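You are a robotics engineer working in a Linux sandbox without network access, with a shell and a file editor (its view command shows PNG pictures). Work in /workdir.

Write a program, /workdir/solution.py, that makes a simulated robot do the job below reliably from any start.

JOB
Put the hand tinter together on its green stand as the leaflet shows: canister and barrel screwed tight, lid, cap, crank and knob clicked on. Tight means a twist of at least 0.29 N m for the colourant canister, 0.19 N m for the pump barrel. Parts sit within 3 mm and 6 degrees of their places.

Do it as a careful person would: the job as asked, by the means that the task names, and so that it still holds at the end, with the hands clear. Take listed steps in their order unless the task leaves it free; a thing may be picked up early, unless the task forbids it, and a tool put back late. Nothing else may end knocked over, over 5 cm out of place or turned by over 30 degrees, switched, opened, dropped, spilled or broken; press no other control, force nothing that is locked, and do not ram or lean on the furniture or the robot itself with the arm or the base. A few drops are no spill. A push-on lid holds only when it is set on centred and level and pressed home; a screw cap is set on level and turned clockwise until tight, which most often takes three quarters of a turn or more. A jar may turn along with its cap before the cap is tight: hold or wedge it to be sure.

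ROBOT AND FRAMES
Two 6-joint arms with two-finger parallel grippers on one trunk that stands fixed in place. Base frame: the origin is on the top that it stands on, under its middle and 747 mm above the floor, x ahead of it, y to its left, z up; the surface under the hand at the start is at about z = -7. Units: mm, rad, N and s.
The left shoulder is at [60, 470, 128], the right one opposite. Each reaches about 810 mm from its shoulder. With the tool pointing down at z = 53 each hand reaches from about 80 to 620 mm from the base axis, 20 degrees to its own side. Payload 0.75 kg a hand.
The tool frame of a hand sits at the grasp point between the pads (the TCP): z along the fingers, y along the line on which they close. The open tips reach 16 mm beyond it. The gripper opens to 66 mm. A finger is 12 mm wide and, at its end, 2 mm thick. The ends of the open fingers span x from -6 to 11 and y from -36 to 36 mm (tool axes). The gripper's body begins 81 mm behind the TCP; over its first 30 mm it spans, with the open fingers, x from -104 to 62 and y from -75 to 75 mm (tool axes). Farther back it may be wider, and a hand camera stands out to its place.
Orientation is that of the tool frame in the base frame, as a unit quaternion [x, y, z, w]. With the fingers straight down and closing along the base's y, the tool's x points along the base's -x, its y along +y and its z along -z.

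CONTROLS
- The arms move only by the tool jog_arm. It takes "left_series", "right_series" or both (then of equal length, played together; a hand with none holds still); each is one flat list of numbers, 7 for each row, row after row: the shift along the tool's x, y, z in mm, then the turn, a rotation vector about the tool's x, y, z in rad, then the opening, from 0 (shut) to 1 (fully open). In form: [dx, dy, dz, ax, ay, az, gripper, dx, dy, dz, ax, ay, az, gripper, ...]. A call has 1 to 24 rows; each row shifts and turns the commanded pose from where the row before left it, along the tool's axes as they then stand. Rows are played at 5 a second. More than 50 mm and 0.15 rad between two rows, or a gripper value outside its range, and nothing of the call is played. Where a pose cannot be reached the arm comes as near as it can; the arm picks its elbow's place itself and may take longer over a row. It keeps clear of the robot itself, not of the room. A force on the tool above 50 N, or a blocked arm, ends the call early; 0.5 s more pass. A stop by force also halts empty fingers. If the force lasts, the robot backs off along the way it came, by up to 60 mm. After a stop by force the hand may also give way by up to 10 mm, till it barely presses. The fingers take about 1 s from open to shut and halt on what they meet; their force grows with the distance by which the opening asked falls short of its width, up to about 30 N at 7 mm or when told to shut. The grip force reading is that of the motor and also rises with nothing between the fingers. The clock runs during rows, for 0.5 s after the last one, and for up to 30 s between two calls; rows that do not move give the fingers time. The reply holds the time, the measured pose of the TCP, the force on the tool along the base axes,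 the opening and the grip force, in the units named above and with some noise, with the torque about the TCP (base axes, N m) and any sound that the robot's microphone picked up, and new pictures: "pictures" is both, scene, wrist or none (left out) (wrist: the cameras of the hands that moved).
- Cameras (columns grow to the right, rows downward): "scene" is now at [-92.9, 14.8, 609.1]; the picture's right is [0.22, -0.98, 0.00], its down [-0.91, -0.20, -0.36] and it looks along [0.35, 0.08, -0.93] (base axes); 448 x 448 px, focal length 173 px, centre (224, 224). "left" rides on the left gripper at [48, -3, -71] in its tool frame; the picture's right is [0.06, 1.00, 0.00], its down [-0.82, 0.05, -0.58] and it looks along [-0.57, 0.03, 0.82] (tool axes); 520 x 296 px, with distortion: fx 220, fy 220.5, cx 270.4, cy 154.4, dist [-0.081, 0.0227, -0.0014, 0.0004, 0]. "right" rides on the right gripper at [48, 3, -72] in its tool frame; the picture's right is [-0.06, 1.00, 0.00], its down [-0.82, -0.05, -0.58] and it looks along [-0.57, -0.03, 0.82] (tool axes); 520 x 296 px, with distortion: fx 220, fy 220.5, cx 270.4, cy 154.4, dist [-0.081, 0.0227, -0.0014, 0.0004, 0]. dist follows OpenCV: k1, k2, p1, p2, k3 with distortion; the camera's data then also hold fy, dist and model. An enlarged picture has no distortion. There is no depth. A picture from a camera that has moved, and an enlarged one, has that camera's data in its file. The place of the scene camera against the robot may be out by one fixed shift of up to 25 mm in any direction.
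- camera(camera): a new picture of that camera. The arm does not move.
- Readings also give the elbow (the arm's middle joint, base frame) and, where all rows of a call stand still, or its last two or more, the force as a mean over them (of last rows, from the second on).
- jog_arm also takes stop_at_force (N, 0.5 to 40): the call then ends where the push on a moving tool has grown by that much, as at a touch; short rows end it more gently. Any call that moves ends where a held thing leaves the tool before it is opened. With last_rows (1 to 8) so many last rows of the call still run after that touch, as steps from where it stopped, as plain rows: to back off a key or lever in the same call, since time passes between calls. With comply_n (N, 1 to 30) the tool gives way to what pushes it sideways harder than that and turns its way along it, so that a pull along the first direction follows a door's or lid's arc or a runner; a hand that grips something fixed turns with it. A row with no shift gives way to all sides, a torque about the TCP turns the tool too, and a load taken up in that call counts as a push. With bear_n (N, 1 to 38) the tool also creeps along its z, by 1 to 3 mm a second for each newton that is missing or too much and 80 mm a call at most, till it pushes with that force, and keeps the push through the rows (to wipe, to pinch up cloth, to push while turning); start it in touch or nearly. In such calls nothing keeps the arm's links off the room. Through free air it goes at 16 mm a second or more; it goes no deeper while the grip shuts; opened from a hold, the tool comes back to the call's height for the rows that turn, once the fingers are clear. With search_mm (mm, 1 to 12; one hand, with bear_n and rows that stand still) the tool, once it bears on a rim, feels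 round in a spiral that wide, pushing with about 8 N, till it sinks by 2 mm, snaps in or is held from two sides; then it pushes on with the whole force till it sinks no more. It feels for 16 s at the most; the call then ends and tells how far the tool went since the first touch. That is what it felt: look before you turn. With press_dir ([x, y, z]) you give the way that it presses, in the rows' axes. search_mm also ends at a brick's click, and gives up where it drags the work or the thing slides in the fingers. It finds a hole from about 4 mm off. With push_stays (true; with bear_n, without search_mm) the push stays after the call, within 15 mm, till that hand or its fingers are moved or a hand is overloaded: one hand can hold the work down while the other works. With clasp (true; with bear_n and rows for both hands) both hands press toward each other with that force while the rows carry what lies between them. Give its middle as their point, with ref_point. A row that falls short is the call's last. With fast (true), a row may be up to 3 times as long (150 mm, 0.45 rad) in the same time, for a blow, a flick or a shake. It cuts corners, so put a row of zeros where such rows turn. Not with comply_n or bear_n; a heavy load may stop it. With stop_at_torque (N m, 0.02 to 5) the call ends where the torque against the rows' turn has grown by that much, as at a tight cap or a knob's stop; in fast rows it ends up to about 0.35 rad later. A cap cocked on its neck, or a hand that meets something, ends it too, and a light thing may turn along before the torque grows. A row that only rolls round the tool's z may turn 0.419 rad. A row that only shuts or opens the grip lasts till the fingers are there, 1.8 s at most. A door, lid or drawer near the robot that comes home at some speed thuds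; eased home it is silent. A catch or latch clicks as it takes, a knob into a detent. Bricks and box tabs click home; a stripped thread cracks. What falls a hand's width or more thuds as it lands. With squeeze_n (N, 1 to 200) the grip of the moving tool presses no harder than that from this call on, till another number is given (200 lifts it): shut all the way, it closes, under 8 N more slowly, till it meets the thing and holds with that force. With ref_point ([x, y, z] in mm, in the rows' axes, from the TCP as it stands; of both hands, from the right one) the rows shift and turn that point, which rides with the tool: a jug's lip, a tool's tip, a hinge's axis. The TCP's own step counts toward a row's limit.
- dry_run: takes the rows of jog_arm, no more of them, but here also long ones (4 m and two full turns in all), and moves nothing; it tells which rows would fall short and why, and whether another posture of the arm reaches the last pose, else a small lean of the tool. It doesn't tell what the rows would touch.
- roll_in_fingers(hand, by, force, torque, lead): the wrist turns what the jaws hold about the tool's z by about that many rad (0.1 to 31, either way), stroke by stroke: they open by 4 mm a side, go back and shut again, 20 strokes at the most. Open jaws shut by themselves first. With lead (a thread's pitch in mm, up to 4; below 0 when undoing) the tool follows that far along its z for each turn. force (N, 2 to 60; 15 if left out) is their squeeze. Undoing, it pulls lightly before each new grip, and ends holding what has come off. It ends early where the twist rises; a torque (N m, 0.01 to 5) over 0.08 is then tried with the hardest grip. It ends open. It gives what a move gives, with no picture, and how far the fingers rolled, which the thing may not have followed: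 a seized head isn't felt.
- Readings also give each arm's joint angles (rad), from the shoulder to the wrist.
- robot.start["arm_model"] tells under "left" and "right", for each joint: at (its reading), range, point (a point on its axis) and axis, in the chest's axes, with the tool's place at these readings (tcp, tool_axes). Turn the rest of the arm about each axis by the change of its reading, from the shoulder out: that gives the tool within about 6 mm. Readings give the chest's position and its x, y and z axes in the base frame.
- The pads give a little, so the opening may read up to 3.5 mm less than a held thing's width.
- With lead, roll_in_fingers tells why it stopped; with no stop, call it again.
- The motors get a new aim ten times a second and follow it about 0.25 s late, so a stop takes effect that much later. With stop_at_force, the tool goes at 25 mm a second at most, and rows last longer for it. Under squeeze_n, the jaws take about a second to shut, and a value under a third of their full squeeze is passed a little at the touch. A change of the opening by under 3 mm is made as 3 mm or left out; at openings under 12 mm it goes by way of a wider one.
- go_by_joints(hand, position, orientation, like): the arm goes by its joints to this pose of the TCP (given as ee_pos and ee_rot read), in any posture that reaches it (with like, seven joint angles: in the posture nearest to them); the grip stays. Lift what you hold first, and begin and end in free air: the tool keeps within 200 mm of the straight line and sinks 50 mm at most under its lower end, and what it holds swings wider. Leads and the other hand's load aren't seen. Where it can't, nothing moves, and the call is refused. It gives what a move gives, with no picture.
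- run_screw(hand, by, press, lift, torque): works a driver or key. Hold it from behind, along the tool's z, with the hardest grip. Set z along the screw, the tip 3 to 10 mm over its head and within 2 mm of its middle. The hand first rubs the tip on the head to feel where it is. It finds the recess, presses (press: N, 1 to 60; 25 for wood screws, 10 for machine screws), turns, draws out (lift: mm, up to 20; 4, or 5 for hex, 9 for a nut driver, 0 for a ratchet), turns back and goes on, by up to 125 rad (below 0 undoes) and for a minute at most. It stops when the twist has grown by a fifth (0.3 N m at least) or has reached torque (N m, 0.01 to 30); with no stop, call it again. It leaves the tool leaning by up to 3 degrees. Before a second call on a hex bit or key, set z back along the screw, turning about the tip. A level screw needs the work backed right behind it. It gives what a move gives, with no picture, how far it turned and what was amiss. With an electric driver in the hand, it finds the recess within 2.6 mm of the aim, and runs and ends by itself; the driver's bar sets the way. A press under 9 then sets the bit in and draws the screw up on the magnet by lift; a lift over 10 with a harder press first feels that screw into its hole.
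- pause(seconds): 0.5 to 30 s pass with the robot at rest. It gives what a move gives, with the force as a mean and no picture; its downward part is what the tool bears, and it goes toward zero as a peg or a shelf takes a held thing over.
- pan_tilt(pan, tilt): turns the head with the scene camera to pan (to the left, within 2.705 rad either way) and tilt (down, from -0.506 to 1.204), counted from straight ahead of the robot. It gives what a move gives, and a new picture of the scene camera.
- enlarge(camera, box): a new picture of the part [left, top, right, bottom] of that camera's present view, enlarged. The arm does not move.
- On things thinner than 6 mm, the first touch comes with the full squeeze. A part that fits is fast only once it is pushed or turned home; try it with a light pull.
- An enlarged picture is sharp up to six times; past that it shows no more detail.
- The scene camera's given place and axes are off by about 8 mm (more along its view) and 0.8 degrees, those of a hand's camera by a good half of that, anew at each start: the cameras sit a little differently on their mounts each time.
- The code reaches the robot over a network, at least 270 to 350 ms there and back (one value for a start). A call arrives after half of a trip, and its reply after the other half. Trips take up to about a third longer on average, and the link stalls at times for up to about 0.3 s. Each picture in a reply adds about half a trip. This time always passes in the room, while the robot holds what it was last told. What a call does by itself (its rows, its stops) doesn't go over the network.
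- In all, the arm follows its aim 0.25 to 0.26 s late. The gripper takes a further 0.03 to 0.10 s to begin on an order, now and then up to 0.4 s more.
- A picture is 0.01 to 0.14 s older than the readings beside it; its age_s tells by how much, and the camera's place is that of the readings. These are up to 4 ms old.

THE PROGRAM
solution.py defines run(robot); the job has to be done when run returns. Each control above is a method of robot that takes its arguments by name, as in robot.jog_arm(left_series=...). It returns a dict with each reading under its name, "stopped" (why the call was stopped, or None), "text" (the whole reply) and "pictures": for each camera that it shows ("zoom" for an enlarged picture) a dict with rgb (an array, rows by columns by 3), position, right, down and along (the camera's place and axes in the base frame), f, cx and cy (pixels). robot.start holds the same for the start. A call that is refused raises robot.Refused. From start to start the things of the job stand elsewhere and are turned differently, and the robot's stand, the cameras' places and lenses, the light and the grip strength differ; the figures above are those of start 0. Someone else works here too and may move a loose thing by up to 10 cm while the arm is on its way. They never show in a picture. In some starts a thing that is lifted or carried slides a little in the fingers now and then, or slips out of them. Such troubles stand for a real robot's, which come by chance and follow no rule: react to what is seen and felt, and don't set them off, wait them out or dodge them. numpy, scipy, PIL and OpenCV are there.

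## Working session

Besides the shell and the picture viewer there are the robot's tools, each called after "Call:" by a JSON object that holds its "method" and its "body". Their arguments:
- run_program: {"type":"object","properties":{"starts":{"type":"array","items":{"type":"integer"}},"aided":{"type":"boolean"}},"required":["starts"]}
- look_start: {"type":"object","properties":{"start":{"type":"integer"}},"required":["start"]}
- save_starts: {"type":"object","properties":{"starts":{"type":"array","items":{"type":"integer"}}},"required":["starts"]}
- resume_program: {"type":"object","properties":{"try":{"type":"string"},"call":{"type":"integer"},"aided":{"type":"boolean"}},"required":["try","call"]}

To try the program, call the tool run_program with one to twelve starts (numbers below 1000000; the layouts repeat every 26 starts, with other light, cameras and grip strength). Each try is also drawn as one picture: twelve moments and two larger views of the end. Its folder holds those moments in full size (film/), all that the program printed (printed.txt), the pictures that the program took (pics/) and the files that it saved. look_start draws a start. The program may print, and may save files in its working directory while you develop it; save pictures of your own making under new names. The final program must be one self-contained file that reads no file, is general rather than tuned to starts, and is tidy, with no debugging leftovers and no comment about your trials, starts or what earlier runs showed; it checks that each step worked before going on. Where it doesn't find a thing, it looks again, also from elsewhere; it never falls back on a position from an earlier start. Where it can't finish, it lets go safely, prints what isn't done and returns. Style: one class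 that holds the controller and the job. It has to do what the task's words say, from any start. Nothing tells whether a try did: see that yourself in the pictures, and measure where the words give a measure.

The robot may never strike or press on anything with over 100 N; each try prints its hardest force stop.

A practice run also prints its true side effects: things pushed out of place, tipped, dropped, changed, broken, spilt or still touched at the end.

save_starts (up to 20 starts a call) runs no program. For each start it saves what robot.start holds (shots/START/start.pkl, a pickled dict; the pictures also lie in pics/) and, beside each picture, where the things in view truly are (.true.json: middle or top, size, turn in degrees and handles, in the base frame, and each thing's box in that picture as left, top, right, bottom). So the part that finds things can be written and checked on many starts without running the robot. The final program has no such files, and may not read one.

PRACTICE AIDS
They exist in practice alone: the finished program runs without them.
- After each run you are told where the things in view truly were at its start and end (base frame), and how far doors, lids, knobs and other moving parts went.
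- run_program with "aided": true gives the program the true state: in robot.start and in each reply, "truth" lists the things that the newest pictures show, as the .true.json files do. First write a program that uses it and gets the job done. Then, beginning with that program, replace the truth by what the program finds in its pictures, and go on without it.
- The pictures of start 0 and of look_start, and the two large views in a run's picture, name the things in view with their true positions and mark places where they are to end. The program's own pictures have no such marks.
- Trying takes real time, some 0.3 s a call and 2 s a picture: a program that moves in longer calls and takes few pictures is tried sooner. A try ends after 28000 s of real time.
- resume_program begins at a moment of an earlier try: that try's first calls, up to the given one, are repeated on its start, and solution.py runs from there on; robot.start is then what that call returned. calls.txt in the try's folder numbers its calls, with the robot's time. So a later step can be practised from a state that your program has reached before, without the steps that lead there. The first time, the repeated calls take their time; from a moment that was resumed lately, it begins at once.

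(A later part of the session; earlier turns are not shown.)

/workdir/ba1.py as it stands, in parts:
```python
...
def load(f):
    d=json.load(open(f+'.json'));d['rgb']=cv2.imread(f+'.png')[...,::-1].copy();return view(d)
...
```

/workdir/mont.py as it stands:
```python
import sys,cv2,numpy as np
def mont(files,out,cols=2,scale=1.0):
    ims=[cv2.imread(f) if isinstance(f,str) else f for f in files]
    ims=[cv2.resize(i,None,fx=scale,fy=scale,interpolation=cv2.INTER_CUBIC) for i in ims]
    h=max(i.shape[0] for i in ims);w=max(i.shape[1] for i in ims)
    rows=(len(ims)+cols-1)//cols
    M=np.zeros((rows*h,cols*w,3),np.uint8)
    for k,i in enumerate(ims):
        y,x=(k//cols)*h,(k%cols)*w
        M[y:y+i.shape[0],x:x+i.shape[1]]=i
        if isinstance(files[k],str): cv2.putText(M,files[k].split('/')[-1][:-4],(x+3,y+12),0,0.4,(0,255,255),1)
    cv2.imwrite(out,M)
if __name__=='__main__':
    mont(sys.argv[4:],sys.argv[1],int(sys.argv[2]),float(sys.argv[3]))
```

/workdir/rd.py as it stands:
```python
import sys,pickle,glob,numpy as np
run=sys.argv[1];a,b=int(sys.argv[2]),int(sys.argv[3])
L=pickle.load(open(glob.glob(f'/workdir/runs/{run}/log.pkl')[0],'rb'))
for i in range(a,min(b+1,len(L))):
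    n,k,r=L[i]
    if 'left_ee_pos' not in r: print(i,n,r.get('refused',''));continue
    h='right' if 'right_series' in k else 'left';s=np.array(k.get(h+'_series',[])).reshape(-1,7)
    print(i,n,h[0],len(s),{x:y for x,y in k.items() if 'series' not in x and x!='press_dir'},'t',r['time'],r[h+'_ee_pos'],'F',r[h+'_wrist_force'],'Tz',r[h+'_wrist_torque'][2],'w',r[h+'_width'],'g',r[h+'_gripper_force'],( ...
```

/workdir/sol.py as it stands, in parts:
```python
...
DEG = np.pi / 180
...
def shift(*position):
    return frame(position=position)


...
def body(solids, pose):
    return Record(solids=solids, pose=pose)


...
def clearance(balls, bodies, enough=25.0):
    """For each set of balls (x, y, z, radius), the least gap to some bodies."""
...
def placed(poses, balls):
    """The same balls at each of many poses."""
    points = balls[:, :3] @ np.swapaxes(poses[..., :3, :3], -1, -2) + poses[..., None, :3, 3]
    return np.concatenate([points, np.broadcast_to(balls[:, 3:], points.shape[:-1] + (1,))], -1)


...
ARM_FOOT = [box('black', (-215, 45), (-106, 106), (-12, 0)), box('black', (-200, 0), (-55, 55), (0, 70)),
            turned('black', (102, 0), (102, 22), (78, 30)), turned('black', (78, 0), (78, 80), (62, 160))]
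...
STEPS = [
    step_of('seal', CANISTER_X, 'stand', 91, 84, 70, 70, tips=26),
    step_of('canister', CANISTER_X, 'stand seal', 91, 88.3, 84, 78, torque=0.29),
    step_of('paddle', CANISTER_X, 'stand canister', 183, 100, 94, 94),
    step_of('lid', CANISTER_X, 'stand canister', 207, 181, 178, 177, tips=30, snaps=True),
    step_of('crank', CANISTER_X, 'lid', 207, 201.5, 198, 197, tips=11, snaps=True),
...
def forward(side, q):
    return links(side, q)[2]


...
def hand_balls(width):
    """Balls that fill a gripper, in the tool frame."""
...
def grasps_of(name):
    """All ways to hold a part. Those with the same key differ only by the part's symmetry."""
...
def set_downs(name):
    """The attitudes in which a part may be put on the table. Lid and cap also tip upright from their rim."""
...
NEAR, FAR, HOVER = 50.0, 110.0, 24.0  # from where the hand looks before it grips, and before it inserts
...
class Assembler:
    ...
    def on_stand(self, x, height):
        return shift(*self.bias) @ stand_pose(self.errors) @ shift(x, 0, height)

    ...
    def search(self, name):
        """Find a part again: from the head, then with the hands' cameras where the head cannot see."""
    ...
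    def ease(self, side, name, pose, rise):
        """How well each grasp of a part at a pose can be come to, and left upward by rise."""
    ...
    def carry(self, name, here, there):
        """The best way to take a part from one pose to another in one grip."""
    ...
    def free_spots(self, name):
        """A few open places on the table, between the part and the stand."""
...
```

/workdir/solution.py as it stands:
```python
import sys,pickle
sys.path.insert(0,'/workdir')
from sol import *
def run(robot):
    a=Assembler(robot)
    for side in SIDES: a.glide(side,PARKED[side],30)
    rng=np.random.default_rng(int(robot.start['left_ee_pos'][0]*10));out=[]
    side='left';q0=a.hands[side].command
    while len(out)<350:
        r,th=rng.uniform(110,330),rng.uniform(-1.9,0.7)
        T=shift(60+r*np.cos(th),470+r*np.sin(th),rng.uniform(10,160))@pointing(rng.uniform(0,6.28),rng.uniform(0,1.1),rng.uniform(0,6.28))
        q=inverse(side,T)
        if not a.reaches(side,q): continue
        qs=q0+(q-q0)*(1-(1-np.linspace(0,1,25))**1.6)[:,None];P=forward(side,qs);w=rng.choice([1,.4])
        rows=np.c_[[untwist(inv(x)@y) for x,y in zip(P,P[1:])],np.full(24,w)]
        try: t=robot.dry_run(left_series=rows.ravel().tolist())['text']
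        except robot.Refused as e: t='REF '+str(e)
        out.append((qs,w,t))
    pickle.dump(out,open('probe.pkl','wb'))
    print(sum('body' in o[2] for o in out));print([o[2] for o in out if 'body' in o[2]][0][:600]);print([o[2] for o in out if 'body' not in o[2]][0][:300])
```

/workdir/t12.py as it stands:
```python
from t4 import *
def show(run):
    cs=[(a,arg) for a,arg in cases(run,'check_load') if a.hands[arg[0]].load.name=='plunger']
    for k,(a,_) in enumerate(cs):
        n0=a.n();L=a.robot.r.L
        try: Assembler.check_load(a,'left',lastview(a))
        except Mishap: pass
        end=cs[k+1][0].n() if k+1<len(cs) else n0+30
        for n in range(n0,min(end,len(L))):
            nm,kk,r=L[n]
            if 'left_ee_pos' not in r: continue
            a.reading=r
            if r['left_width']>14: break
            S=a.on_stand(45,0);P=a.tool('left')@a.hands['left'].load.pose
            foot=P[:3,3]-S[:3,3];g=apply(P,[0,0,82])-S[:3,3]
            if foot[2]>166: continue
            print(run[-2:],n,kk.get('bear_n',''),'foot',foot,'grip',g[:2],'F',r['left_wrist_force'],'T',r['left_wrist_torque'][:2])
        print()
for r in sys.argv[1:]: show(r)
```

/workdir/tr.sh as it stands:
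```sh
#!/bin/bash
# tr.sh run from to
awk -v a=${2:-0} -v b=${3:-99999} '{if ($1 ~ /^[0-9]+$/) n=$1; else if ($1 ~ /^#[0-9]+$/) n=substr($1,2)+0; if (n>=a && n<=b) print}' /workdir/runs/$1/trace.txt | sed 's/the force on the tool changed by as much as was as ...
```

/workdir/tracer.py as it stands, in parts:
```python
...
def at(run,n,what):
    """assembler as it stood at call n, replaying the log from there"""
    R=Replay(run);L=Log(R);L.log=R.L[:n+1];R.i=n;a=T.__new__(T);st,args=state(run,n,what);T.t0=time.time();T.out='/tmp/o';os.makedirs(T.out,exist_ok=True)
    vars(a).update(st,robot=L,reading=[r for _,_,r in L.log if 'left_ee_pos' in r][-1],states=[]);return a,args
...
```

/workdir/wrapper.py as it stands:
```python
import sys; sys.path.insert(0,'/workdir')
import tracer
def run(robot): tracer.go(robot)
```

```bash
cd /workdir && cp wrapper.py solution.py && cat parts/a_geometry.py | sed -n 1,183p | grep -v '^$' | awk '/^def (clearance|placed|skin|between|pointing|solid|turned|body|nudged|untwist|twist)/{f=1} /^def /{if($0!~/^def (clearance|placed|skin|between|pointing|solid|turned|body|nudged|untwist|twist)/)f=0} f' && cat > t13.py <<'E'
import pickle,re
from sol import *
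np.set_printoptions(precision=2,suppress=True,linewidth=200)
Q=[];Wd=[];B=[]
for s in (0,5):
    for qs,w,t in pickle.load(open(f'runs/042_start{s}/probe.pkl','rb')):
        m=re.search(r'\(row (\d+): ([^;]*)',t)
        k=int(m.group(1)) if m else 25
        if m and 'body' not in t: print(t[:100])
        for i in range(max(8,k-6),min(k+1,25)):
            if i==k and 'body' not in t: continue
            Q.append(qs[i]);Wd.append(w);B.append(i==k)
Q=np.array(Q);Wd=np.array(Wd);B=np.array(B)
foot=[body(ARM_FOOT,shift(60,470,0))]
G={'finger':slice(0,88),'rail':slice(88,102),'cam':slice(102,104),'bracket':slice(104,108),'wrist':slice(108,112)}
tool=forward('left',Q)
def cl(bodies,sl): return np.where(Wd==1,*[clearance(placed(tool,hand_balls(w)[sl]),bodies,150) for w in (66,26)])
if __name__=='__main__':
  C=np.array([cl(foot,sl) for sl in G.values()]).T
  c=C.min(1)
  for lo in range(-40,40,5): k=(c>=lo)&(c<lo+5);print(lo,k.sum(),B[k].sum())
  for i in np.flatnonzero(B&(c>0)): print(Q[i],Wd[i],C[i].round(),tool[i,:3,3].round())
E
python3 t13.py
```

```text
def twist(vector):
    """The pose of six numbers: a shift and a rotation vector."""
    return frame(Rotation.from_rotvec(vector[3:]).as_matrix(), vector[:3])
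def untwist(pose):
    return np.r_[pose[:3, 3], Rotation.from_matrix(pose[:3, :3]).as_rotvec()]
def between(start, end, step, angle=0.1):
    """Poses along a straight line, at most step and angle apart, without the first."""
    way, spin = end[:3, 3] - start[:3, 3], untwist(inv(start) @ end)[3:]
    shares = np.linspace(0, 1, int(max(norm(way) / step, norm(spin) / angle)) + 2)[1:]
    poses = start @ turn(unit(spin), norm(spin) * shares)
    poses[:, :3, 3] += shares[:, None] * way
    return poses
def pointing(heading, tilt=0.0, roll=0.0):
    """A tool that points down, raised by tilt toward heading, then rolled."""
    return turn(Z, heading) @ turn(Y, np.pi - tilt) @ turn(Z, roll)
# ---------------------------------------------------------------- solids
def solid(colour, points):
    hull = ConvexHull(points)
    corners = hull.points[hull.vertices]
    middle = (corners.min(0) + corners.max(0)) / 2
    return Record(colour=colour, corners=corners, middle=middle,
                  radius=norm(corners - middle, axis=1).max(),
                  planes=np.unique(hull.equations.round(5), axis=0))
def turned(colour, *profile, x=0.0):
    """A solid of revolution from (radius, height) pairs."""
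    angles = np.linspace(0, 2 * np.pi, 36, endpoint=False)
    return solid(colour, [(x + r * np.cos(a), r * np.sin(a), z)
                          for r, z in profile for a in angles])
def body(solids, pose):
    return Record(solids=solids, pose=pose)
def clearance(balls, bodies, enough=25.0):
    """For each set of balls (x, y, z, radius), the least gap to some bodies."""
    points, radii = balls.reshape(-1, 4)[:, :3], balls.reshape(-1, 4)[:, 3]
    gaps = np.full(len(points), float(enough))
    if not len(points):
        return np.zeros(0)
    low, high = points.T - radii - enough, points.T + radii + enough
    least, most = low.min(1), high.max(1)
    for b in bodies:
        for s in b.solids:
            corners = apply(b.pose, s.corners)
            first, last = corners.min(0), corners.max(0)
            if np.all(first < most) and np.all(last > least):
                near = np.flatnonzero(((first[:, None] < high) & (last[:, None] > low)).all(0))
                planes = s.planes @ inv(b.pose)
                outside = (points[near] @ planes[:, :3].T + planes[:, 3]).max(1)
                gaps[near] = np.minimum(gaps[near], outside - radii[near])
    return gaps.reshape(balls.shape[:-1]).min(-1)
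def placed(poses, balls):
    """The same balls at each of many poses."""
    points = balls[:, :3] @ np.swapaxes(poses[..., :3, :3], -1, -2) + poses[..., None, :3, 3]
    return np.concatenate([points, np.broadcast_to(balls[:, 3:], points.shape[:-1] + (1,))], -1)
def skin(solids):
    """Small balls spread over some solids."""
    points = []
    for s in solids:
        corners = s.corners[::max(1, len(s.corners) // 30)]
        low, high = s.corners[:, 2].min(), s.corners[:, 2].max()
        points += [corners] + [corners[::2] * (1, 1, 0) + z * Z for z in np.arange(low + 14, high - 5, 14)]
    return np.c_[np.vstack(points), np.ones(sum(map(len, points)))]
-40 1 1
-35 2 0
-30 8 4
-25 10 2
-20 15 4
-15 15 1
-10 23 7
-5 31 2
0 45 8
5 70 18
10 91 12
15 90 10
20 110 11
25 130 11
30 174 4
35 154 6
[ 0.28 -0.59  2.71 -0.65  1.71 -2.4 ] 0.4 [ 5.  7. 61. 20. 13.] [124. 363. 134.]
[ 0.58 -0.53  2.65 -0.    0.92  1.28] 0.4 [39. 19. 71. 92. 62.] [206. 566.  61.]
[-1.58 -0.62  2.62 -0.    1.14  0.89] 0.4 [26. 16. 37. 98. 49.] [ 59. 324.  82.]
[-1.03  0.21  2.69  1.12  1.18 -0.53] 0.4 [31.  6. 61. 76. 40.] [270. 442.  24.]
[-0.13 -0.57  2.63  0.32  1.16  1.25] 1.0 [ 6.  9. 77. 66. 52.] [209. 507.  81.]
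[-0.66 -0.42  2.8  -0.75  0.91  1.64] 0.4 [33. 14. 24. 77. 36.] [103. 300.  40.]
[-0.02 -0.77  2.65 -0.1   1.19 -1.92] 0.4 [10.  6. 71. 27. 32.] [194. 449.  95.]
[-1.11 -0.41  2.77  0.77  0.93  1.26] 1.0 [25. 15. 97. 24. 47.] [227. 386.  49.]
[-0.82 -0.24  2.67  0.55  1.27  1.5 ] 0.4 [20. 13. 84. 24. 49.] [201. 465.  55.]
[ 1.42 -0.01  2.66 -0.93  1.24 -0.04] 1.0 [24. 25. 78. 59. 66.] [229. 577.  53.]
[ 0.47 -0.15  2.47 -0.38  1.45 -1.08] 1.0 [ 28.  48.  96. 101.  92.] [206. 461.  80.]
[-1.73 -0.47  2.78  1.06  1.16  1.29] 0.4 [60. 35. 95.  3. 44.] [196. 309. 101.]
[-1.79 -0.59  2.6   0.1   1.15  1.4 ] 1.0 [ 9. 12. 73. 75. 56.] [ 46. 320.  83.]
[ 0.54 -0.45  2.69 -0.02  0.91  0.64] 0.4 [ 32.  32.  29. 110.  53.] [197. 548.  38.]
[-1.5   0.18  2.55  0.51  1.32  2.76] 0.4 [ 9. 26. 48. 29. 53.] [161. 379.  24.]
[-0.05 -0.33  2.72  0.77  0.9   0.74] 1.0 [29. 23. 96. 74. 62.] [233. 570.  46.]
[-2.03 -0.11  2.42  0.27  1.44 -1.68] 1.0 [ 32.  59.  75. 131.  97.] [ 45. 323.  72.]
[-0.53 -0.67  2.6  -0.07  1.24  2.62] 1.0 [22. 26. 89. 37. 46.] [170. 389.  95.]
[ 0.32 -0.4   2.73  0.22  0.57  1.42] 1.0 [36. 29. 90. 76. 62.] [248. 558.  30.]
[-0.71 -0.68  2.87 -0.64  0.69  0.16] 0.4 [36. 20. 26. 84. 13.] [139. 302.  53.]
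[-1.89 -0.62  2.63  0.23  1.22 -1.42] 1.0 [ 1.  3. 41. 81. 45.] [ 59. 331.  86.]
[-0.69  0.01  2.39  0.24  1.42  1.  ] 1.0 [ 37.  70. 100.  88. 108.] [203. 414.  55.]
[ 0.05 -0.78  2.61 -0.56  1.82 -0.65] 0.4 [ 5. 33. 65. 37. 50.] [ 96. 369. 161.]
[-0.97 -0.51  2.76 -0.04  0.89  0.39] 1.0 [15. 29.  1. 83. 33.] [133. 352.  30.]
[ 1.38 -0.22  2.66 -0.7   1.24  2.41] 1.0 [12. 15. 56. 73. 53.] [203. 564.  63.]
[-1.67 -0.17  2.4  -0.08  1.46  0.79] 1.0 [ 37.  77.  67. 129. 106.] [ 30. 330.  79.]
[-0.06  0.06  2.72 -1.07  1.14 -0.92] 1.0 [41. 30. 93.  6. 59.] [184. 303.  36.]
[ 0.05  0.02  2.47 -0.48  1.43 -1.28] 1.0 [ 33.  50. 110.  74.  93.] [188. 386.  59.]
[ 0.25  0.02  2.49 -0.03  1.3  -2.81] 0.4 [ 4. 70. 75. 47. 83.] [176. 494.  27.]
[ 0.53 -0.41  2.48 -0.25  1.4   2.58] 1.0 [ 29.  43. 105.  59.  80.] [201. 497.  99.]
[-0.95  0.05  2.47 -0.12  1.18 -0.84] 0.4 [ 9. 56. 67. 93. 75.] [126. 339.  12.]
[-0.94 -0.46  2.72  0.37  0.92  1.97] 0.4 [34. 22. 94.  8. 47.] [196. 384.  41.]
[ 0.92 -0.15  2.62 -0.53  1.41  1.68] 1.0 [ 11.  18.  21. 101.  55.] [192. 481.  68.]
[-0.75 -0.51  2.62  0.43  1.36 -0.27] 0.4 [ 31.  41.  12. 111.  48.] [195. 457.  92.]
[-1.29 -0.51  2.69  0.    0.96  0.63] 0.4 [ 31.  28.  27. 106.  49.] [103. 323.  49.]
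[ 0.69 -0.21  2.62 -0.65  1.33  0.07] 0.4 [ 33.  28.  45. 101.  65.] [222. 452.  72.]
[-1.77 -0.28  2.54  0.24  1.16 -2.55] 0.4 [38. 44. 85. 52. 82.] [ 73. 312.  53.]
[-1.88 -0.39  2.75  0.32  0.89 -0.82] 0.4 [ 21.  30.   5. 100.  38.] [ 66. 326.  22.]
[-1.75  0.25  2.29  0.05  1.56 -1.  ] 0.4 [ 23.  82.  83. 129.  89.] [ 45. 333.  42.]
[-0.36 -0.18  2.39  0.14  1.47 -2.06] 0.4 [ 48.  63. 108. 110. 108.] [205. 445.  86.]
[-1.95 -0.29  2.49  0.21  1.33  1.47] 1.0 [23. 38. 96. 70. 81.] [ 47. 326.  74.]
[-0.34  0.2   2.43 -0.29  1.48 -2.6 ] 0.4 [ 6. 57. 81. 67. 73.] [143. 380.  40.]
[-0.7  -0.31  2.68 -0.01  0.77  2.42] 0.4 [34. 36. 86. 22. 63.] [192. 358.  16.]
[ 1.23  0.14  2.42 -0.39  1.38  2.49] 1.0 [15. 62. 57. 88. 76.] [176. 573.  35.]
[-1.92 -0.28  2.53  0.25  1.2  -2.45] 0.4 [38. 43. 89. 63. 85.] [ 51. 312.  59.]
[-0.76 -0.5   2.58  0.31  1.23 -2.01] 1.0 [13. 17. 77. 72. 63.] [202. 415.  85.]
[-0.84 -0.6   2.57  0.01  1.32 -0.73] 0.4 [ 23.  23.  25. 104.  51.] [145. 377.  95.]
[-0.23 -0.07  2.64 -0.83  1.34 -0.4 ] 1.0 [19. 20. 78. 60. 65.] [137. 304.  70.]
[ 0.55 -0.47  2.66 -0.34  1.04  1.49] 0.4 [31. 15. 49. 94. 56.] [218. 500.  56.]
[-0.21 -0.67  2.71  0.06  0.97 -2.12] 0.4 [20.  0. 80. 28. 39.] [213. 449.  68.]
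[-0.96 -0.99  2.45  0.44  2.06  0.27] 0.4 [ 29.  83. 109.  89. 111.] [124. 510. 208.]
[-1.33 -0.5   2.67 -0.05  0.98 -0.67] 1.0 [22. 25. 33. 93. 52.] [ 90. 319.  51.]
[ 1.82 -0.88  2.45  0.3   1.99  0.49] 0.4 [16. 83. 97. 72. 98.] [  1. 481. 191.]
[ 1.09  0.1   2.43 -0.37  1.42 -1.55] 0.4 [31. 57. 92. 75. 80.] [183. 552.  45.]
[-0.83 -0.54  2.68  0.17  1.   -1.03] 0.4 [29. 18. 33. 98. 49.] [183. 378.  57.]
[-1.1  -0.04  2.51  0.49  1.34  1.08] 0.4 [ 39.  42. 102.  66.  78.] [200. 397.  53.]
[-0.18 -0.11  2.64  1.12  0.99  1.93] 1.0 [101.  87. 133.  26.  95.] [286. 582.  55.]
[-0.92 -0.8   2.7   0.56  1.58  2.27] 1.0 [18. 13. 59. 19. 22.] [176. 491. 124.]
[ 0.31 -0.7   2.77 -0.01  0.79 -0.95] 1.0 [13.  5. 41. 80. 32.] [224. 521.  61.]
[-0.57 -0.09  2.37  0.1   1.45  1.58] 0.4 [ 51.  71. 113. 105. 114.] [196. 406.  71.]
[ 0.37 -0.75  2.63  0.01  1.25 -2.4 ] 1.0 [ 6. 11. 76. 36. 33.] [179. 517.  97.]
[ 0.16 -0.51  2.56 -0.2   1.41 -2.91] 1.0 [30. 51. 89. 38. 54.] [176. 450.  95.]
[-1.37 -0.5   2.86 -0.53  0.52 -0.11] 0.4 [29. 15. 33. 87. 21.] [ 47. 284.  23.]
[ 1.46 -0.6   2.72 -0.68  1.5  -2.35] 0.4 [25. 26. 76.  4. 22.] [192. 522. 114.]
[-1.39 -0.58  2.66  0.03  1.06  1.99] 1.0 [ 5.  7. 82. 39. 49.] [ 92. 325.  67.]
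[-0.93 -0.41  2.62  0.01  0.97 -1.5 ] 0.4 [39. 23. 80. 88. 62.] [162. 338.  47.]
[-0.42 -0.62  2.59  0.1   1.34 -2.02] 0.4 [ 8. 14. 68. 44. 45.] [176. 440.  96.]
[ 0.08  0.16  2.34 -0.17  1.51  2.54] 0.4 [ 20.  85.  90. 109.  98.] [198. 447.  48.]
[ 0.25 -0.24  2.43 -0.04  1.37 -0.78] 0.4 [ 51.  65.  69. 146. 101.] [208. 501.  77.]
[-1.44  0.55  1.81 -0.42  1.73  0.29] 0.4 [150. 150. 150. 150. 150.] [ 16. 192.  35.]
[-1.03 -0.35  2.59 -0.4   1.26  1.99] 1.0 [10. 20. 63. 85. 67.] [ 63. 321.  69.]
[-0.02 -0.22  2.54 -0.23  1.21  1.87] 1.0 [21. 36. 78. 97. 81.] [201. 424.  49.]
[-1.19 -0.78  2.68  0.46  1.49  2.71] 0.4 [ 6. 11. 60. 33. 18.] [168. 436. 111.]
[ 0.73 -0.31  2.69 -0.09  0.66  1.8 ] 0.4 [41. 26. 65. 75. 68.] [209. 590.  15.]
[-2.29 -0.18  2.49  0.33  1.29  1.39] 0.4 [ 40.  44. 106.  40.  65.] [ 12. 322.  59.]
[-1.67 -0.5   2.72  0.03  1.03 -0.5 ] 0.4 [10. 23.  3. 96. 36.] [ 52. 343.  41.]
[-0.7  -0.77  2.65  0.17  1.22  1.71] 0.4 [ 6.  6. 65. 30. 30.] [178. 411.  95.]
[-1.1  -0.38  2.68 -0.35  0.96 -1.44] 1.0 [11. 13. 88. 56. 57.] [ 79. 309.  39.]
[-2.21 -0.27  2.67  0.81  1.19  1.61] 0.4 [ 62.  47. 117.  12.  65.] [ 88. 280.  71.]
[-1.37 -0.11  2.65  0.84  1.32 -0.13] 0.4 [43. 25. 60. 75. 56.] [226. 383.  72.]
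[-0.32  0.04  2.59 -0.71  1.31 -1.92] 1.0 [39. 56. 79. 19. 73.] [131. 314.  48.]
[-1.56 -0.26  2.84  1.15  1.09 -1.49] 1.0 [34. 46. 28. 91. 35.] [222. 344.  62.]
[ 0.54 -0.22  2.65 -0.73  1.16 -1.8 ] 1.0 [ 62.  55. 115.  12.  68.] [241. 435.  57.]
[-1.93 -0.47  2.59  0.39  1.42  0.85] 0.4 [15.  8. 57. 70. 52.] [ 95. 346.  95.]
```

```bash
cd /workdir && cat > t14.py <<'E'
from t13 import *
from scipy.optimize import minimize
keep=(tool[:,1,3]>230)&(tool[:,0,3]>40)
tool=tool[keep];B=B[keep];Q=Q[keep]
def gap(p,tool):
    z0,z1,x0=p[:3]
    S=np.array([(0,0,p[3],p[4]),(0,0,p[5],p[6]),(0,p[7],p[8],p[9]),(0,-p[7],p[8],p[9]),(p[10],0,p[11],p[12]),(0,0,p[13],p[14])])
    b=placed(tool,S);d=b[...,:3]-(60+x0,470,0);d[...,2]-=np.clip(d[...,2],z0,z1)
    return (norm(d,axis=-1)-b[...,3])
def loss(p,s): g=gap(p,tool).min(1);return (np.log1p(np.logaddexp(0,np.where(B,g,-g)/s))*np.where(B,2,1)).sum()+1e-4*((p-p0)**2).sum()
p0=np.array([0,128,0,-10,145,-60,145,55,-95,125,-80,-129,130,-170,130.])
p=p0
for s in (6,3,1.5): p=minimize(loss,p,args=(s,),method='Powell').x;g=gap(p,tool).min(1);print(p.round(),(B&(g>0)).sum(),(~B&(g<0)).sum(),len(B),B.sum())
print(np.sort(g[B])[-12:],np.sort(g[~B])[:12]);print(np.bincount(gap(p,tool)[B].argmin(1)))
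E
python3 t14.py
```

```text
[  -0.   21.    5.  -29.  133. -108.  180.   41.  -38.  145.  -89. -118.  137. -170.  130.] 55 26 3600 100
[  -0.   22.    6.  -20.  131. -113.  184.   41.  -35.  145. -100. -120.  133. -170.  130.] 41 47 3600 100
[  -0.   22.    7.  -17.  131. -114.  185.   42.  -36.  145. -107. -118.  129. -170.  130.] 35 51 3600 100
[ 9.08  9.37  9.83 10.36 14.26 19.98 20.67 20.69 21.01 21.43 23.19 58.57] [-18.6  -18.   -11.73 -10.99 -10.74  -9.3   -9.04  -8.62  -8.39  -7.82  -7.68  -6.84]
[ 0  7 39 43 11]
```

```bash
cd /workdir && cat > t14.py <<'E'
from t13 import *
from scipy.optimize import minimize
c=np.array([cl(foot,sl) for sl in G.values()]).T.min(1)
keep=(tool[:,1,3]>230)&(c<75)
tool=tool[keep];B=B[keep];Q=Q[keep];Wd=Wd[keep]
R=tool[:,:3,:3];t=tool[:,:3,3]-(60,470,0)
def gap(p):
    S=np.array([(0,0,p[0],p[1]),(0,0,p[2],p[3]),(0,p[4],p[5],p[6]),(0,-p[4],p[5],p[6]),(p[7],0,p[8],p[9]),(p[18],0,p[19],p[20])])
    b=np.einsum('nij,kj->nki',R,S[:,:3])+t[:,None]
    d=b-(0,0,p[10]);d[...,0]-=np.clip(d[...,0],p[11],p[12])
    e=b-(p[13],0,0);e[...,2]-=np.clip(e[...,2],p[14],p[15])
    return np.c_[norm(d,axis=-1)-S[:,3]-p[16],norm(e,axis=-1)-S[:,3]-p[17]]
def loss(p,s):
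    g=gap(p);m=g.min(1);g=m-s*np.log(np.exp(-(g-m[:,None])/s).sum(1))
    return (np.log1p(np.logaddexp(0,np.where(B,g,-g)/s))*np.where(B,3,1)).sum()+1e-4*((p-p0)**2).sum()
p0=np.array([0,35,-60,40,55,-95,35,-80,-129,35,30,-120,0,0,60,128,115,90,48,-72,20.])
rng=np.random.default_rng(0);best=None
for k in range(6):
    p=p0+rng.normal(0,8,len(p0))*(k>0)
    for s in (4,2,1): r=minimize(loss,p,args=(s,),method='L-BFGS-B',options=dict(maxiter=60));p=r.x
    g=gap(p).min(1);print(round(r.fun),p.round(),(B&(g>0)).sum(),(~B&(g<0)).sum(),len(B),B.sum())
    if best is None or r.fun<best[0]: best=(r.fun,p)
p=best[1];g=gap(p).min(1)
print(np.sort(g[B])[-12:],np.sort(g[~B])[:12]);print(np.bincount(gap(p)[B].argmin(1)))
E
time python3 t14.py
```

```text
289 [ -14.    5.  -68.   27.   44.  -31.   21. -104. -119.    9.   23. -120.    9.   -9.   60.  171.  121.   40.    3. -110.   59.] 26 71 2126 104
283 [  49.  -20.  -66.   24.   45.  -40.   27. -103. -121.   14.   24. -121.    5.  -10.   61.  180.  120.   32.    1. -116.   64.] 25 73 2126 104
283 [  49.  -18.  -63.   31.   45.  -40.   29. -103. -121.   16.   24. -118.    5.  -10.   61.  180.  118.   30.    1. -116.   66.] 25 73 2126 104
290 [ -13.    2.  -73.   28.   44.  -31.   19. -104. -119.    7.   23. -110.    9.   -9.   64.  171.  123.   42.    3. -111.   57.] 26 71 2126 104
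283 [  49.  -20.  -65.   29.   45.  -40.   27. -103. -121.   13.   24. -118.    5.  -10.   57.  180.  120.   32.    1. -116.   64.] 25 73 2126 104
290 [ -12.    2.  -61.   21.   44.  -31.   19. -104. -119.    7.   23. -112.    9.   -9.   65.  171.  123.   42.    3. -110.   57.] 26 71 2126 104
[ 6.5   7.95  8.4   8.68  8.72  9.64 14.41 15.19 17.88 19.48 20.46 22.24] [-20.56 -17.76 -14.67 -13.63 -12.1  -10.92 -10.64 -10.36 -10.36 -10.32 -10.23  -8.9 ]
[ 7  0 34 40 12  5  0  0  1  2  2  1]
real	1m0.501s
user	1m57.006s
sys	0m0.392s
```

```bash
cd /workdir && python3 - <<'E'
import pickle,re,collections
c=collections.Counter()
for s in (0,5):
    for qs,w,t in pickle.load(open(f'runs/042_start{s}/probe.pkl','rb')):
        c[re.sub(r'(#, )+','',re.sub(r'-?\d+\.?\d*','#',t))+(' L' if '24 (' in t else '')]+=1
for k,v in c.items(): print(v,k)
E
cat > /tmp/d.py <<'E'
from tracer import *
a,args=at('041_start6',388,'plan');step=STEPS[4];name='crank';g=grasps_of(name)
def d(e): 
    k=g.key[e.index];return sorted({(int(x//360//360%360),int(x%360),int(x//360%360),round(float(s))) for x,s in zip(k,e.score) if x//360**3==0 and x//360//360%360>=40})
home=a.ease('left',name,a.on_stand(step.x,step.rest),step.entry-step.rest+HOVER)
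print(a.errors[30:33],a.errors[33]/DEG)
import collections
o=collections.defaultdict(list)
for sl,ar,ro,s in d(home): o[sl].append((ar,ro//180,s))
for k in o: print(k,o[k])
here=a.ease('left',name,a.loose[name].pose,45);print('here',d(here))
for spot in a.free_spots(name):
    print(spot,[(round(a.carry(name,here,st).score,0),round(a.carry(name,st,home).score,0)) for r in set_downs(name) for st in [a.ease('left',name,shift(*spot)@r,45)]][:20])
E
PYTHONPATH=. python3 /tmp/d.py 2>&1 | sed 's/np.float64//g; s/(\([-0-9.inf]*\))/\1/g; s/\.0//g'
```

```text
26 left hand would fall short: row # (row #: the arm would meet the robot's body; short by # mm and # rad; no clear posture reaches the last pose from here; it does with the tool turned by [#] rad about the base axes) L
29 left hand would fall short: row # (row #: the arm would meet the robot's body; short by # mm and # rad; no clear posture reaches the last pose from here; it does with the tool turned by [#] rad about the base axes)
22 left hand would fall short: row # (row #: the arm would meet the robot's body; short by # mm and # rad; no clear posture reaches the last pose from here) L
595 every row is in reach
28 left hand would fall short: row # (row #: the arm would meet the robot's body; short by # mm and # rad; no clear posture reaches the last pose from here)
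Traceback (most recent call last):
  File "/tmp/d.py", line 1, in <module>
    from tracer import *
  File "/workdir/tracer.py", line 3, in <module>
    import sol
  File "/workdir/sol.py", line 13, in <module>
    import cv2
ModuleNotFoundError: No module named 'cv2'
```

```bash
cd /workdir && cat > py <<'E'
#!/bin/bash
cd /workdir; PYTHONPATH=/workdir:$PYTHONPATH exec python3 "$@"
E
chmod +x py; ./py /tmp/d.py 2>&1 | sed 's/np.float64//g; s/(\([-0-9.inf]*\))/\1/g; s/\.0//g'
```

```text
[278.2 255.5 -13. ] -104.6386103595785
40 [(0, 0, 0), (0, 1, 0), (15, 0, 0), (15, 1, 0), (30, 0, 0), (30, 1, 0), (45, 0, 0), (45, 1, 0), (60, 0, 0), (60, 1, -2), (165, 0, 0), (165, 1, 0), (180, 0, -1), (180, 1, -1), (195, 0, -3), (195, 1, -2), (300, 0, -2), (300, 1, -2), (315, 0, -1), (315, 1, -1), (330, 0, 0), (330, 1, 0), (345, 0, 0), (345, 1, 0)]
48 [(0, 0, 0), (0, 1, 0), (15, 0, 0), (15, 1, 0), (30, 0, 0), (30, 1, 0), (45, 0, 0), (45, 1, 0), (60, 0, 0), (60, 1, -1), (165, 0, -1), (165, 1, -1), (180, 0, -2), (180, 1, -2), (315, 0, -2), (315, 1, -2), (330, 0, -1), (330, 1, -1), (345, 0, 0), (345, 1, 0)]
56 [(0, 0, 0), (0, 1, 0), (15, 0, 0), (15, 1, 0), (30, 0, 0), (30, 1, 0), (45, 0, 0), (45, 1, 0), (60, 0, -1), (60, 1, -1), (165, 0, -2), (165, 1, -2), (180, 0, -3), (180, 1, -3), (315, 0, -3), (315, 1, -3), (330, 0, -1), (330, 1, -1), (345, 0, 0), (345, 1, 0)]
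70 [(0, 0, 0), (0, 1, -2), (15, 0, 0), (15, 1, -2), (30, 0, -1), (30, 1, -2), (45, 0, -1), (45, 1, -3), (165, 0, -2), (165, 1, -4), (330, 0, -2), (330, 1, -4), (345, 0, -1), (345, 1, -2)]
here []
[330. 450. -13.] [(-inf, -2), (-inf, -3), (-inf, -3), (-inf, -2), (-16, -inf), (-16, -inf), (-22, -inf), (-20, -inf), (-18, -inf), (-20, -inf), (-19, -inf), (-16, -inf), (-inf, -12), (-inf, -14), (-inf, -20), (-inf, -19), (-inf, -15), (-inf, -12), (-inf, -12), (-inf, -12)]
[450. 450. -13.] [(-inf, -2), (-inf, -2), (-inf, -3), (-inf, -1), (-16, -inf), (-17, -inf), (-23, -inf), (-19, -inf), (-18, -inf), (-19, -inf), (-18, -inf), (-17, -inf), (-inf, -11), (-inf, -13), (-inf, -16), (-inf, -15), (-inf, -12), (-inf, -15), (-inf, -15), (-inf, -12)]
[450. 300. -13.] [(-inf, -2), (-inf, -3), (-inf, -2), (-inf, -1), (-17, -inf), (-18, -inf), (-21, -inf), (-18, -inf), (-18, -inf), (-18, -inf), (-18, -inf), (-16, -inf), (-inf, -12), (-inf, -17), (-inf, -20), (-inf, -14), (-inf, -12), (-inf, -19), (-inf, -19), (-inf, -12)]
[120. 270. -13.] [(-inf, -3), (-inf, -3), (-inf, -2), (-inf, -2), (-19, -inf), (-23, -inf), (-19, -inf), (-19, -inf), (-21, -inf), (-18, -inf), (-17, -inf), (-17, -inf), (-inf, -21), (-inf, -16), (-inf, -12), (-inf, -13), (-inf, -15), (-inf, -19), (-inf, -19), (-inf, -17)]
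[ 420. -150.  -13.] [(-inf, -12), (-inf, -23), (-inf, -25), (-inf, -9), (-inf, -inf), (-inf, -inf), (-inf, -inf), (-inf, -inf), (-inf, -inf), (-inf, -inf), (-inf, -inf), (-inf, -inf), (-inf, -15), (-inf, -15), (-inf, -inf), (-inf, -inf), (-inf, -inf), (-inf, -inf), (-inf, -inf), (-inf, -inf)]
```

```bash
cd /workdir && python3 t12.py 041_start11 041_start3 | tail -32; python3 rd.py 041_start11 614 624;  ./tr.sh 041_start11 | awk '/STEP collar/{f=1} f' | grep -v -E "base|look|settle" | cut -c1-150; python3 mont.py /tmp/m.jpg 3 1 runs/041_start11/v0605* runs/041_start11/v0608* runs/041_start11/v0625* runs/041_start9/v0683* runs/041_start9/v0742* runs/041_start9/v0757* runs/041_start9/v0776* runs/041_start10/v0703* runs/041_start10/v0707*
```

```text
11 591  foot [ -1.   -0.7 163.6] grip [-0.1 -1.9] F [-2.8, 5.5, 1.1] T [0.07, 0.14]
11 592  foot [ -1.   -0.7 162. ] grip [-0.1 -2.3] F [-2.9, 4.4, 1.9] T [-0.02, 0.21]
11 593  foot [ -0.5  -1.1 161.5] grip [-0.7 -1. ] F [-0.2, -3.7, 3.8] T [0.28, 0.19]
11 594  foot [  0.3  -1.7 161.1] grip [-0.1 -1.2] F [-1.6, 2.0, 7.0] T [0.29, 0.25]
11 595 9 foot [  1.5  -1.7 158.4] grip [ 0.7 -1.3] F [-2.5, 1.4, 8.6] T [0.34, 0.25]
11 596 13 foot [  1.8  -1.8 149.8] grip [ 0.9 -1.4] F [-2.3, 3.1, 9.8] T [0.37, 0.26]

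11 598 15 foot [  3.   -0.2 119.5] grip [ 3.2 -1.3] F [-1.4, 3.0, 9.2] T [0.43, 0.21]
11 599 15 foot [  4.2  -0.7 103.4] grip [ 4.  -1.7] F [-4.8, 4.9, 14.3] T [0.42, 0.15]
11 600 15 foot [  4.2  -0.6 103.3] grip [ 4.  -1.6] F [-5.4, 4.5, 16.3] T [0.43, 0.23]
11 601  foot [  4.3  -0.6 103.4] grip [ 4.  -1.5] F [-2.1, 2.6, 2.4] T [0.08, 0.1]
11 602  foot [  4.2  -0.3 103.4] grip [ 4.  -1.4] F [-0.6, 0.3, 1.2] T [0.1, 0.06]

t3 602  foot [  0.2  -1.3 164.5] grip [ 0.5 -2. ] F [-0.4, 4.4, -1.6] T [0.07, 0.02]
t3 603  foot [  0.1  -1.1 164.1] grip [ 0.4 -2. ] F [-2.9, 6.9, -1.1] T [0.03, 0.11]
t3 604  foot [  0.2  -1.  163.2] grip [ 0.6 -2.4] F [-2.3, 6.3, 0.9] T [-0.02, 0.15]
t3 605 9 foot [  1.6  -2.5 159.1] grip [ 1.4 -3.6] F [-3.0, -0.8, 12.1] T [0.33, 0.26]
t3 606 13 foot [  1.7  -2.3 158.2] grip [ 1.3 -3. ] F [-2.1, 0.8, 11.3] T [0.3, 0.17]
t3 607 17 foot [  2.8  -2.1 151. ] grip [ 1.9 -2.8] F [-2.3, 1.1, 14.7] T [0.44, 0.25]

t3 609 19 foot [  2.2   1.  130.8] grip [ 3.4 -1.8] F [-0.6, 0.6, 13.2] T [0.32, 0.11]
t3 610 19 foot [  2.1   0.8 107.7] grip [ 3.2 -1.4] F [-1.2, 1.2, 13.9] T [0.32, 0.09]
t3 611 19 foot [  2.6   0.9 103.1] grip [ 3.2 -0.6] F [-4.0, 1.7, 21.7] T [0.44, 0.2]
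t3 612 19 foot [  2.6   0.9 103.1] grip [ 3.2 -0.6] F [-3.7, 3.1, 19.6] T [0.37, 0.1]
t3 613  foot [  2.5   1.8 103. ] grip [3.2 0. ] F [0.1, 3.2, -2.7] T [-0.06, -0.06]
t3 614  foot [  2.5   1.7 102.9] grip [3.2 0. ] F [-1.2, 1.6, 0.5] T [0.48, 0.15]

614 jog_arm l 1 {} t 1109.2 [275.3, 91.0, 229.1] F [-0.7, 1.6, -1.2] Tz 0.0 w 0.0 g 23.2 
615 jog_arm l 1 {} t 1110.2 [275.6, 91.2, 229.2] F [-2.5, 4.0, -2.9] Tz 0.0 w 0.0 g 23.6 
616 jog_arm l 1 {} t 1111.3 [276.8, 89.3, 230.2] F [-0.3, 0.3, -0.1] Tz 0.01 w 0.0 g 22.7 
617 jog_arm l 1 {} t 1112.3 [276.2, 90.5, 228.6] F [-0.3, 0.7, 0.3] Tz 0.02 w 0.0 g 23.0 
618 jog_arm l 2 {} t 1113.5 [276.7, 89.5, 224.2] F [-0.7, 2.9, 3.1] Tz 0.02 w 0.0 g 23.0 
619 jog_arm l 7 {'bear_n': 10} t 1115.8 [277.3, 88.0, 223.7] F [-0.9, 0.9, 9.7] Tz 0.01 w 0.0 g 23.2 
620 jog_arm l 7 {'bear_n': 16} t 1118.0 [277.1, 87.8, 223.7] F [-1.3, 0.8, 18.8] Tz 0.02 w 0.0 g 23.6 
621 jog_arm l 7 {'bear_n': 23} t 1120.2 [276.8, 87.9, 223.7] F [-2.0, 1.3, 26.5] Tz 0.0 w 0.0 g 23.1 
622 jog_arm l 7 {'bear_n': 30} t 1122.5 [276.8, 88.0, 223.6] F [-2.2, 2.7, 33.9] Tz -0.05 w 0.0 g 23.2 
623 go_by_joints l 0 {'hand': 'left', 'position': [276.65294488108196, 87.71441563547005, 232.6200457265274], 'like': [1.0636947316246959, 0.21275787581163588, 0.0, 1.2819791633754614, -0.018692883502673455, 1.553053576625161, 1.6632471944530576], 'orientation': [-0.29522913821647656, 0.9542298337571385, -0.04395474715231209, 0.018792565512905153]} t 1123.5 [276.4, 88.3, 223.8] F [-1.6, 2.8, -0.2] Tz 0.02 w 0.0 g 22.9 
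624 jog_arm l 6 {} t 1125.6 [276.4, 89.3, 261.1] F [-2.6, 4.7, -3.7] Tz 0.05 w 0.0 g 23.1 
 669 t1193 STEP collar 1399s
 682 t1217 take left score 7.1 slant 0 site 10 w 22.7 [450.7 147. 21.7]
 685 t1222 load r0.97 sh0.81 [-0.3 0.5 -0.4] [ 0.3 0.3 -0.1]
 702 t1244 lower 9 [ 45.6 1.1 193.4] HIGH F [1.3, -0.8, 1.8]
 716 t1261 lower 11 [ 45.2 0.9 175.7] ok F [0.1, -1.6, 2.1]
 720 t1266 inspect True r1.06 s0.97 sh0.94 [1. 0.1 0.9] [-0.1 -0.3 -0.7] T [1. 2.] yaw-33 tilt0 foot176
 720 t1266 STEP knob 1484s
 733 t1288 take left score 9.1 slant 0 site 19 w 28.4 [388. 175.9 30.6]
 736 t1293 load r1.03 sh0.92 [ 0.4 0.1 -0.5] [ 0.1 -0.9 -0.1]
 745 t1306 lower 4 [ 45.9 -0.1 201. ] HIGH F [-2.0, 5.1, 4.7]
 750 t1312 lower 4 [ 46. -0.9 200.6] HIGH F [-1.5, 3.2, 3.6]
 756 t1319 lower 3 [ 45.2 -0.6 200.2] HIGH F [-2.3, 3.9, 4.7]
 762 t1326 lower 3 [ 45.4 0.3 200.3] HIGH F [-2.5, 4.1, 4.3]
 769 t1334 lower 4 [ 44.8 -1.2 200.1] HIGH F [-1.4, 4.0, 3.7]
 775 t1341 lower 3 [ 45.5 -0.7 199.7] HIGH F [-2.0, 3.7, 4.2]
 779 t1345 load r1.05 sh0.91 [-0.5 -0.4 0.6] [-0.1 -0.3 0.1]
 790 t1360 lower 6 [ 46.2 0.2 199.5] HIGH F [1.6, -3.0, 2.9]
 797 t1369 lower 4 [ 46.6 0.4 199.1] HIGH F [-3.8, 6.9, 3.1]
 803 t1376 lower 3 [ 46.2 0.2 198.8] HIGH F [-2.7, 4.9, 2.8]
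 810 t1384 lower 4 [ 46. 0.8 199. ] HIGH F [-2.7, 6.5, 2.3]
 817 t1392 lower 4 [ 45.6 0.6 198.8] HIGH F [-3.1, 6.1, 2.5]
 825 t1402 lower 5 [ 45.9 -0. 200.3] HIGH F [-3.9, 6.4, 2.4]
 829 t1406 load r1.10 sh0.91 [ 0.5 0.6 -0.5] [ 0.2 0.1 -0.1]
 841 t1422 lower 4 [ 46.1 -0.2 199.4] HIGH F [-2.3, 4.0, 4.9]
 847 t1429 lower 3 [ 46.4 -0.2 199.3] HIGH F [-2.2, 4.8, 5.1]
 853 t1436 lower 3 [ 45.6 -0.3 199.4] HIGH F [-2.6, 2.8, 4.5]
 860 t1444 lower 4 [ 45.1 -1.1 199.3] HIGH F [-0.7, 3.3, 3.6]
 866 t1451 lower 3 [ 45.9 0.1 198.9] HIGH F [-3.8, 5.6, 4.7]
 871 t1457 lower 3 [ 45.7 -0. 199. ] HIGH F [-1.1, 1.6, 4.6]
knob: it does not go in
 885 t1479 lower 10 [209.3 -51. 0.4] ok F [-0.4, 0.8, 9.5]
 888 t1483 STEP knob 1820s
 899 t1502 take left score 9.2 slant 0 site 19 w 28.6 [208.3 -62.2 30.1]
 902 t1507 load r1.06 sh0.98 [-0.2 0. 0. ] [ 0. -1.5 -0.1]
 911 t1520 lower 5 [ 45. 0.4 197.9] ok F [-0.5, 1.9, 6.0]
 915 t1524 inspect True r1.11 s0.94 sh1.00 [-0.8 0. 3. ] [ 0.1 -0.4 0.2] T [-1. 3.] yaw-39 tilt0 foot197
 #923 heard: snap F [-0.7, -0.2, 17.5] Tz 0.01 w 5.7 {'bear_n': 15}
 926 t1539 inspect True r1.06 s0.90 sh0.96 [0.4 0.2 1.3] [0.1 0.1 0.9] T [1. 3.] yaw-39 tilt0 foot194
 929 t1550 END [] 1891s cpu 103
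```

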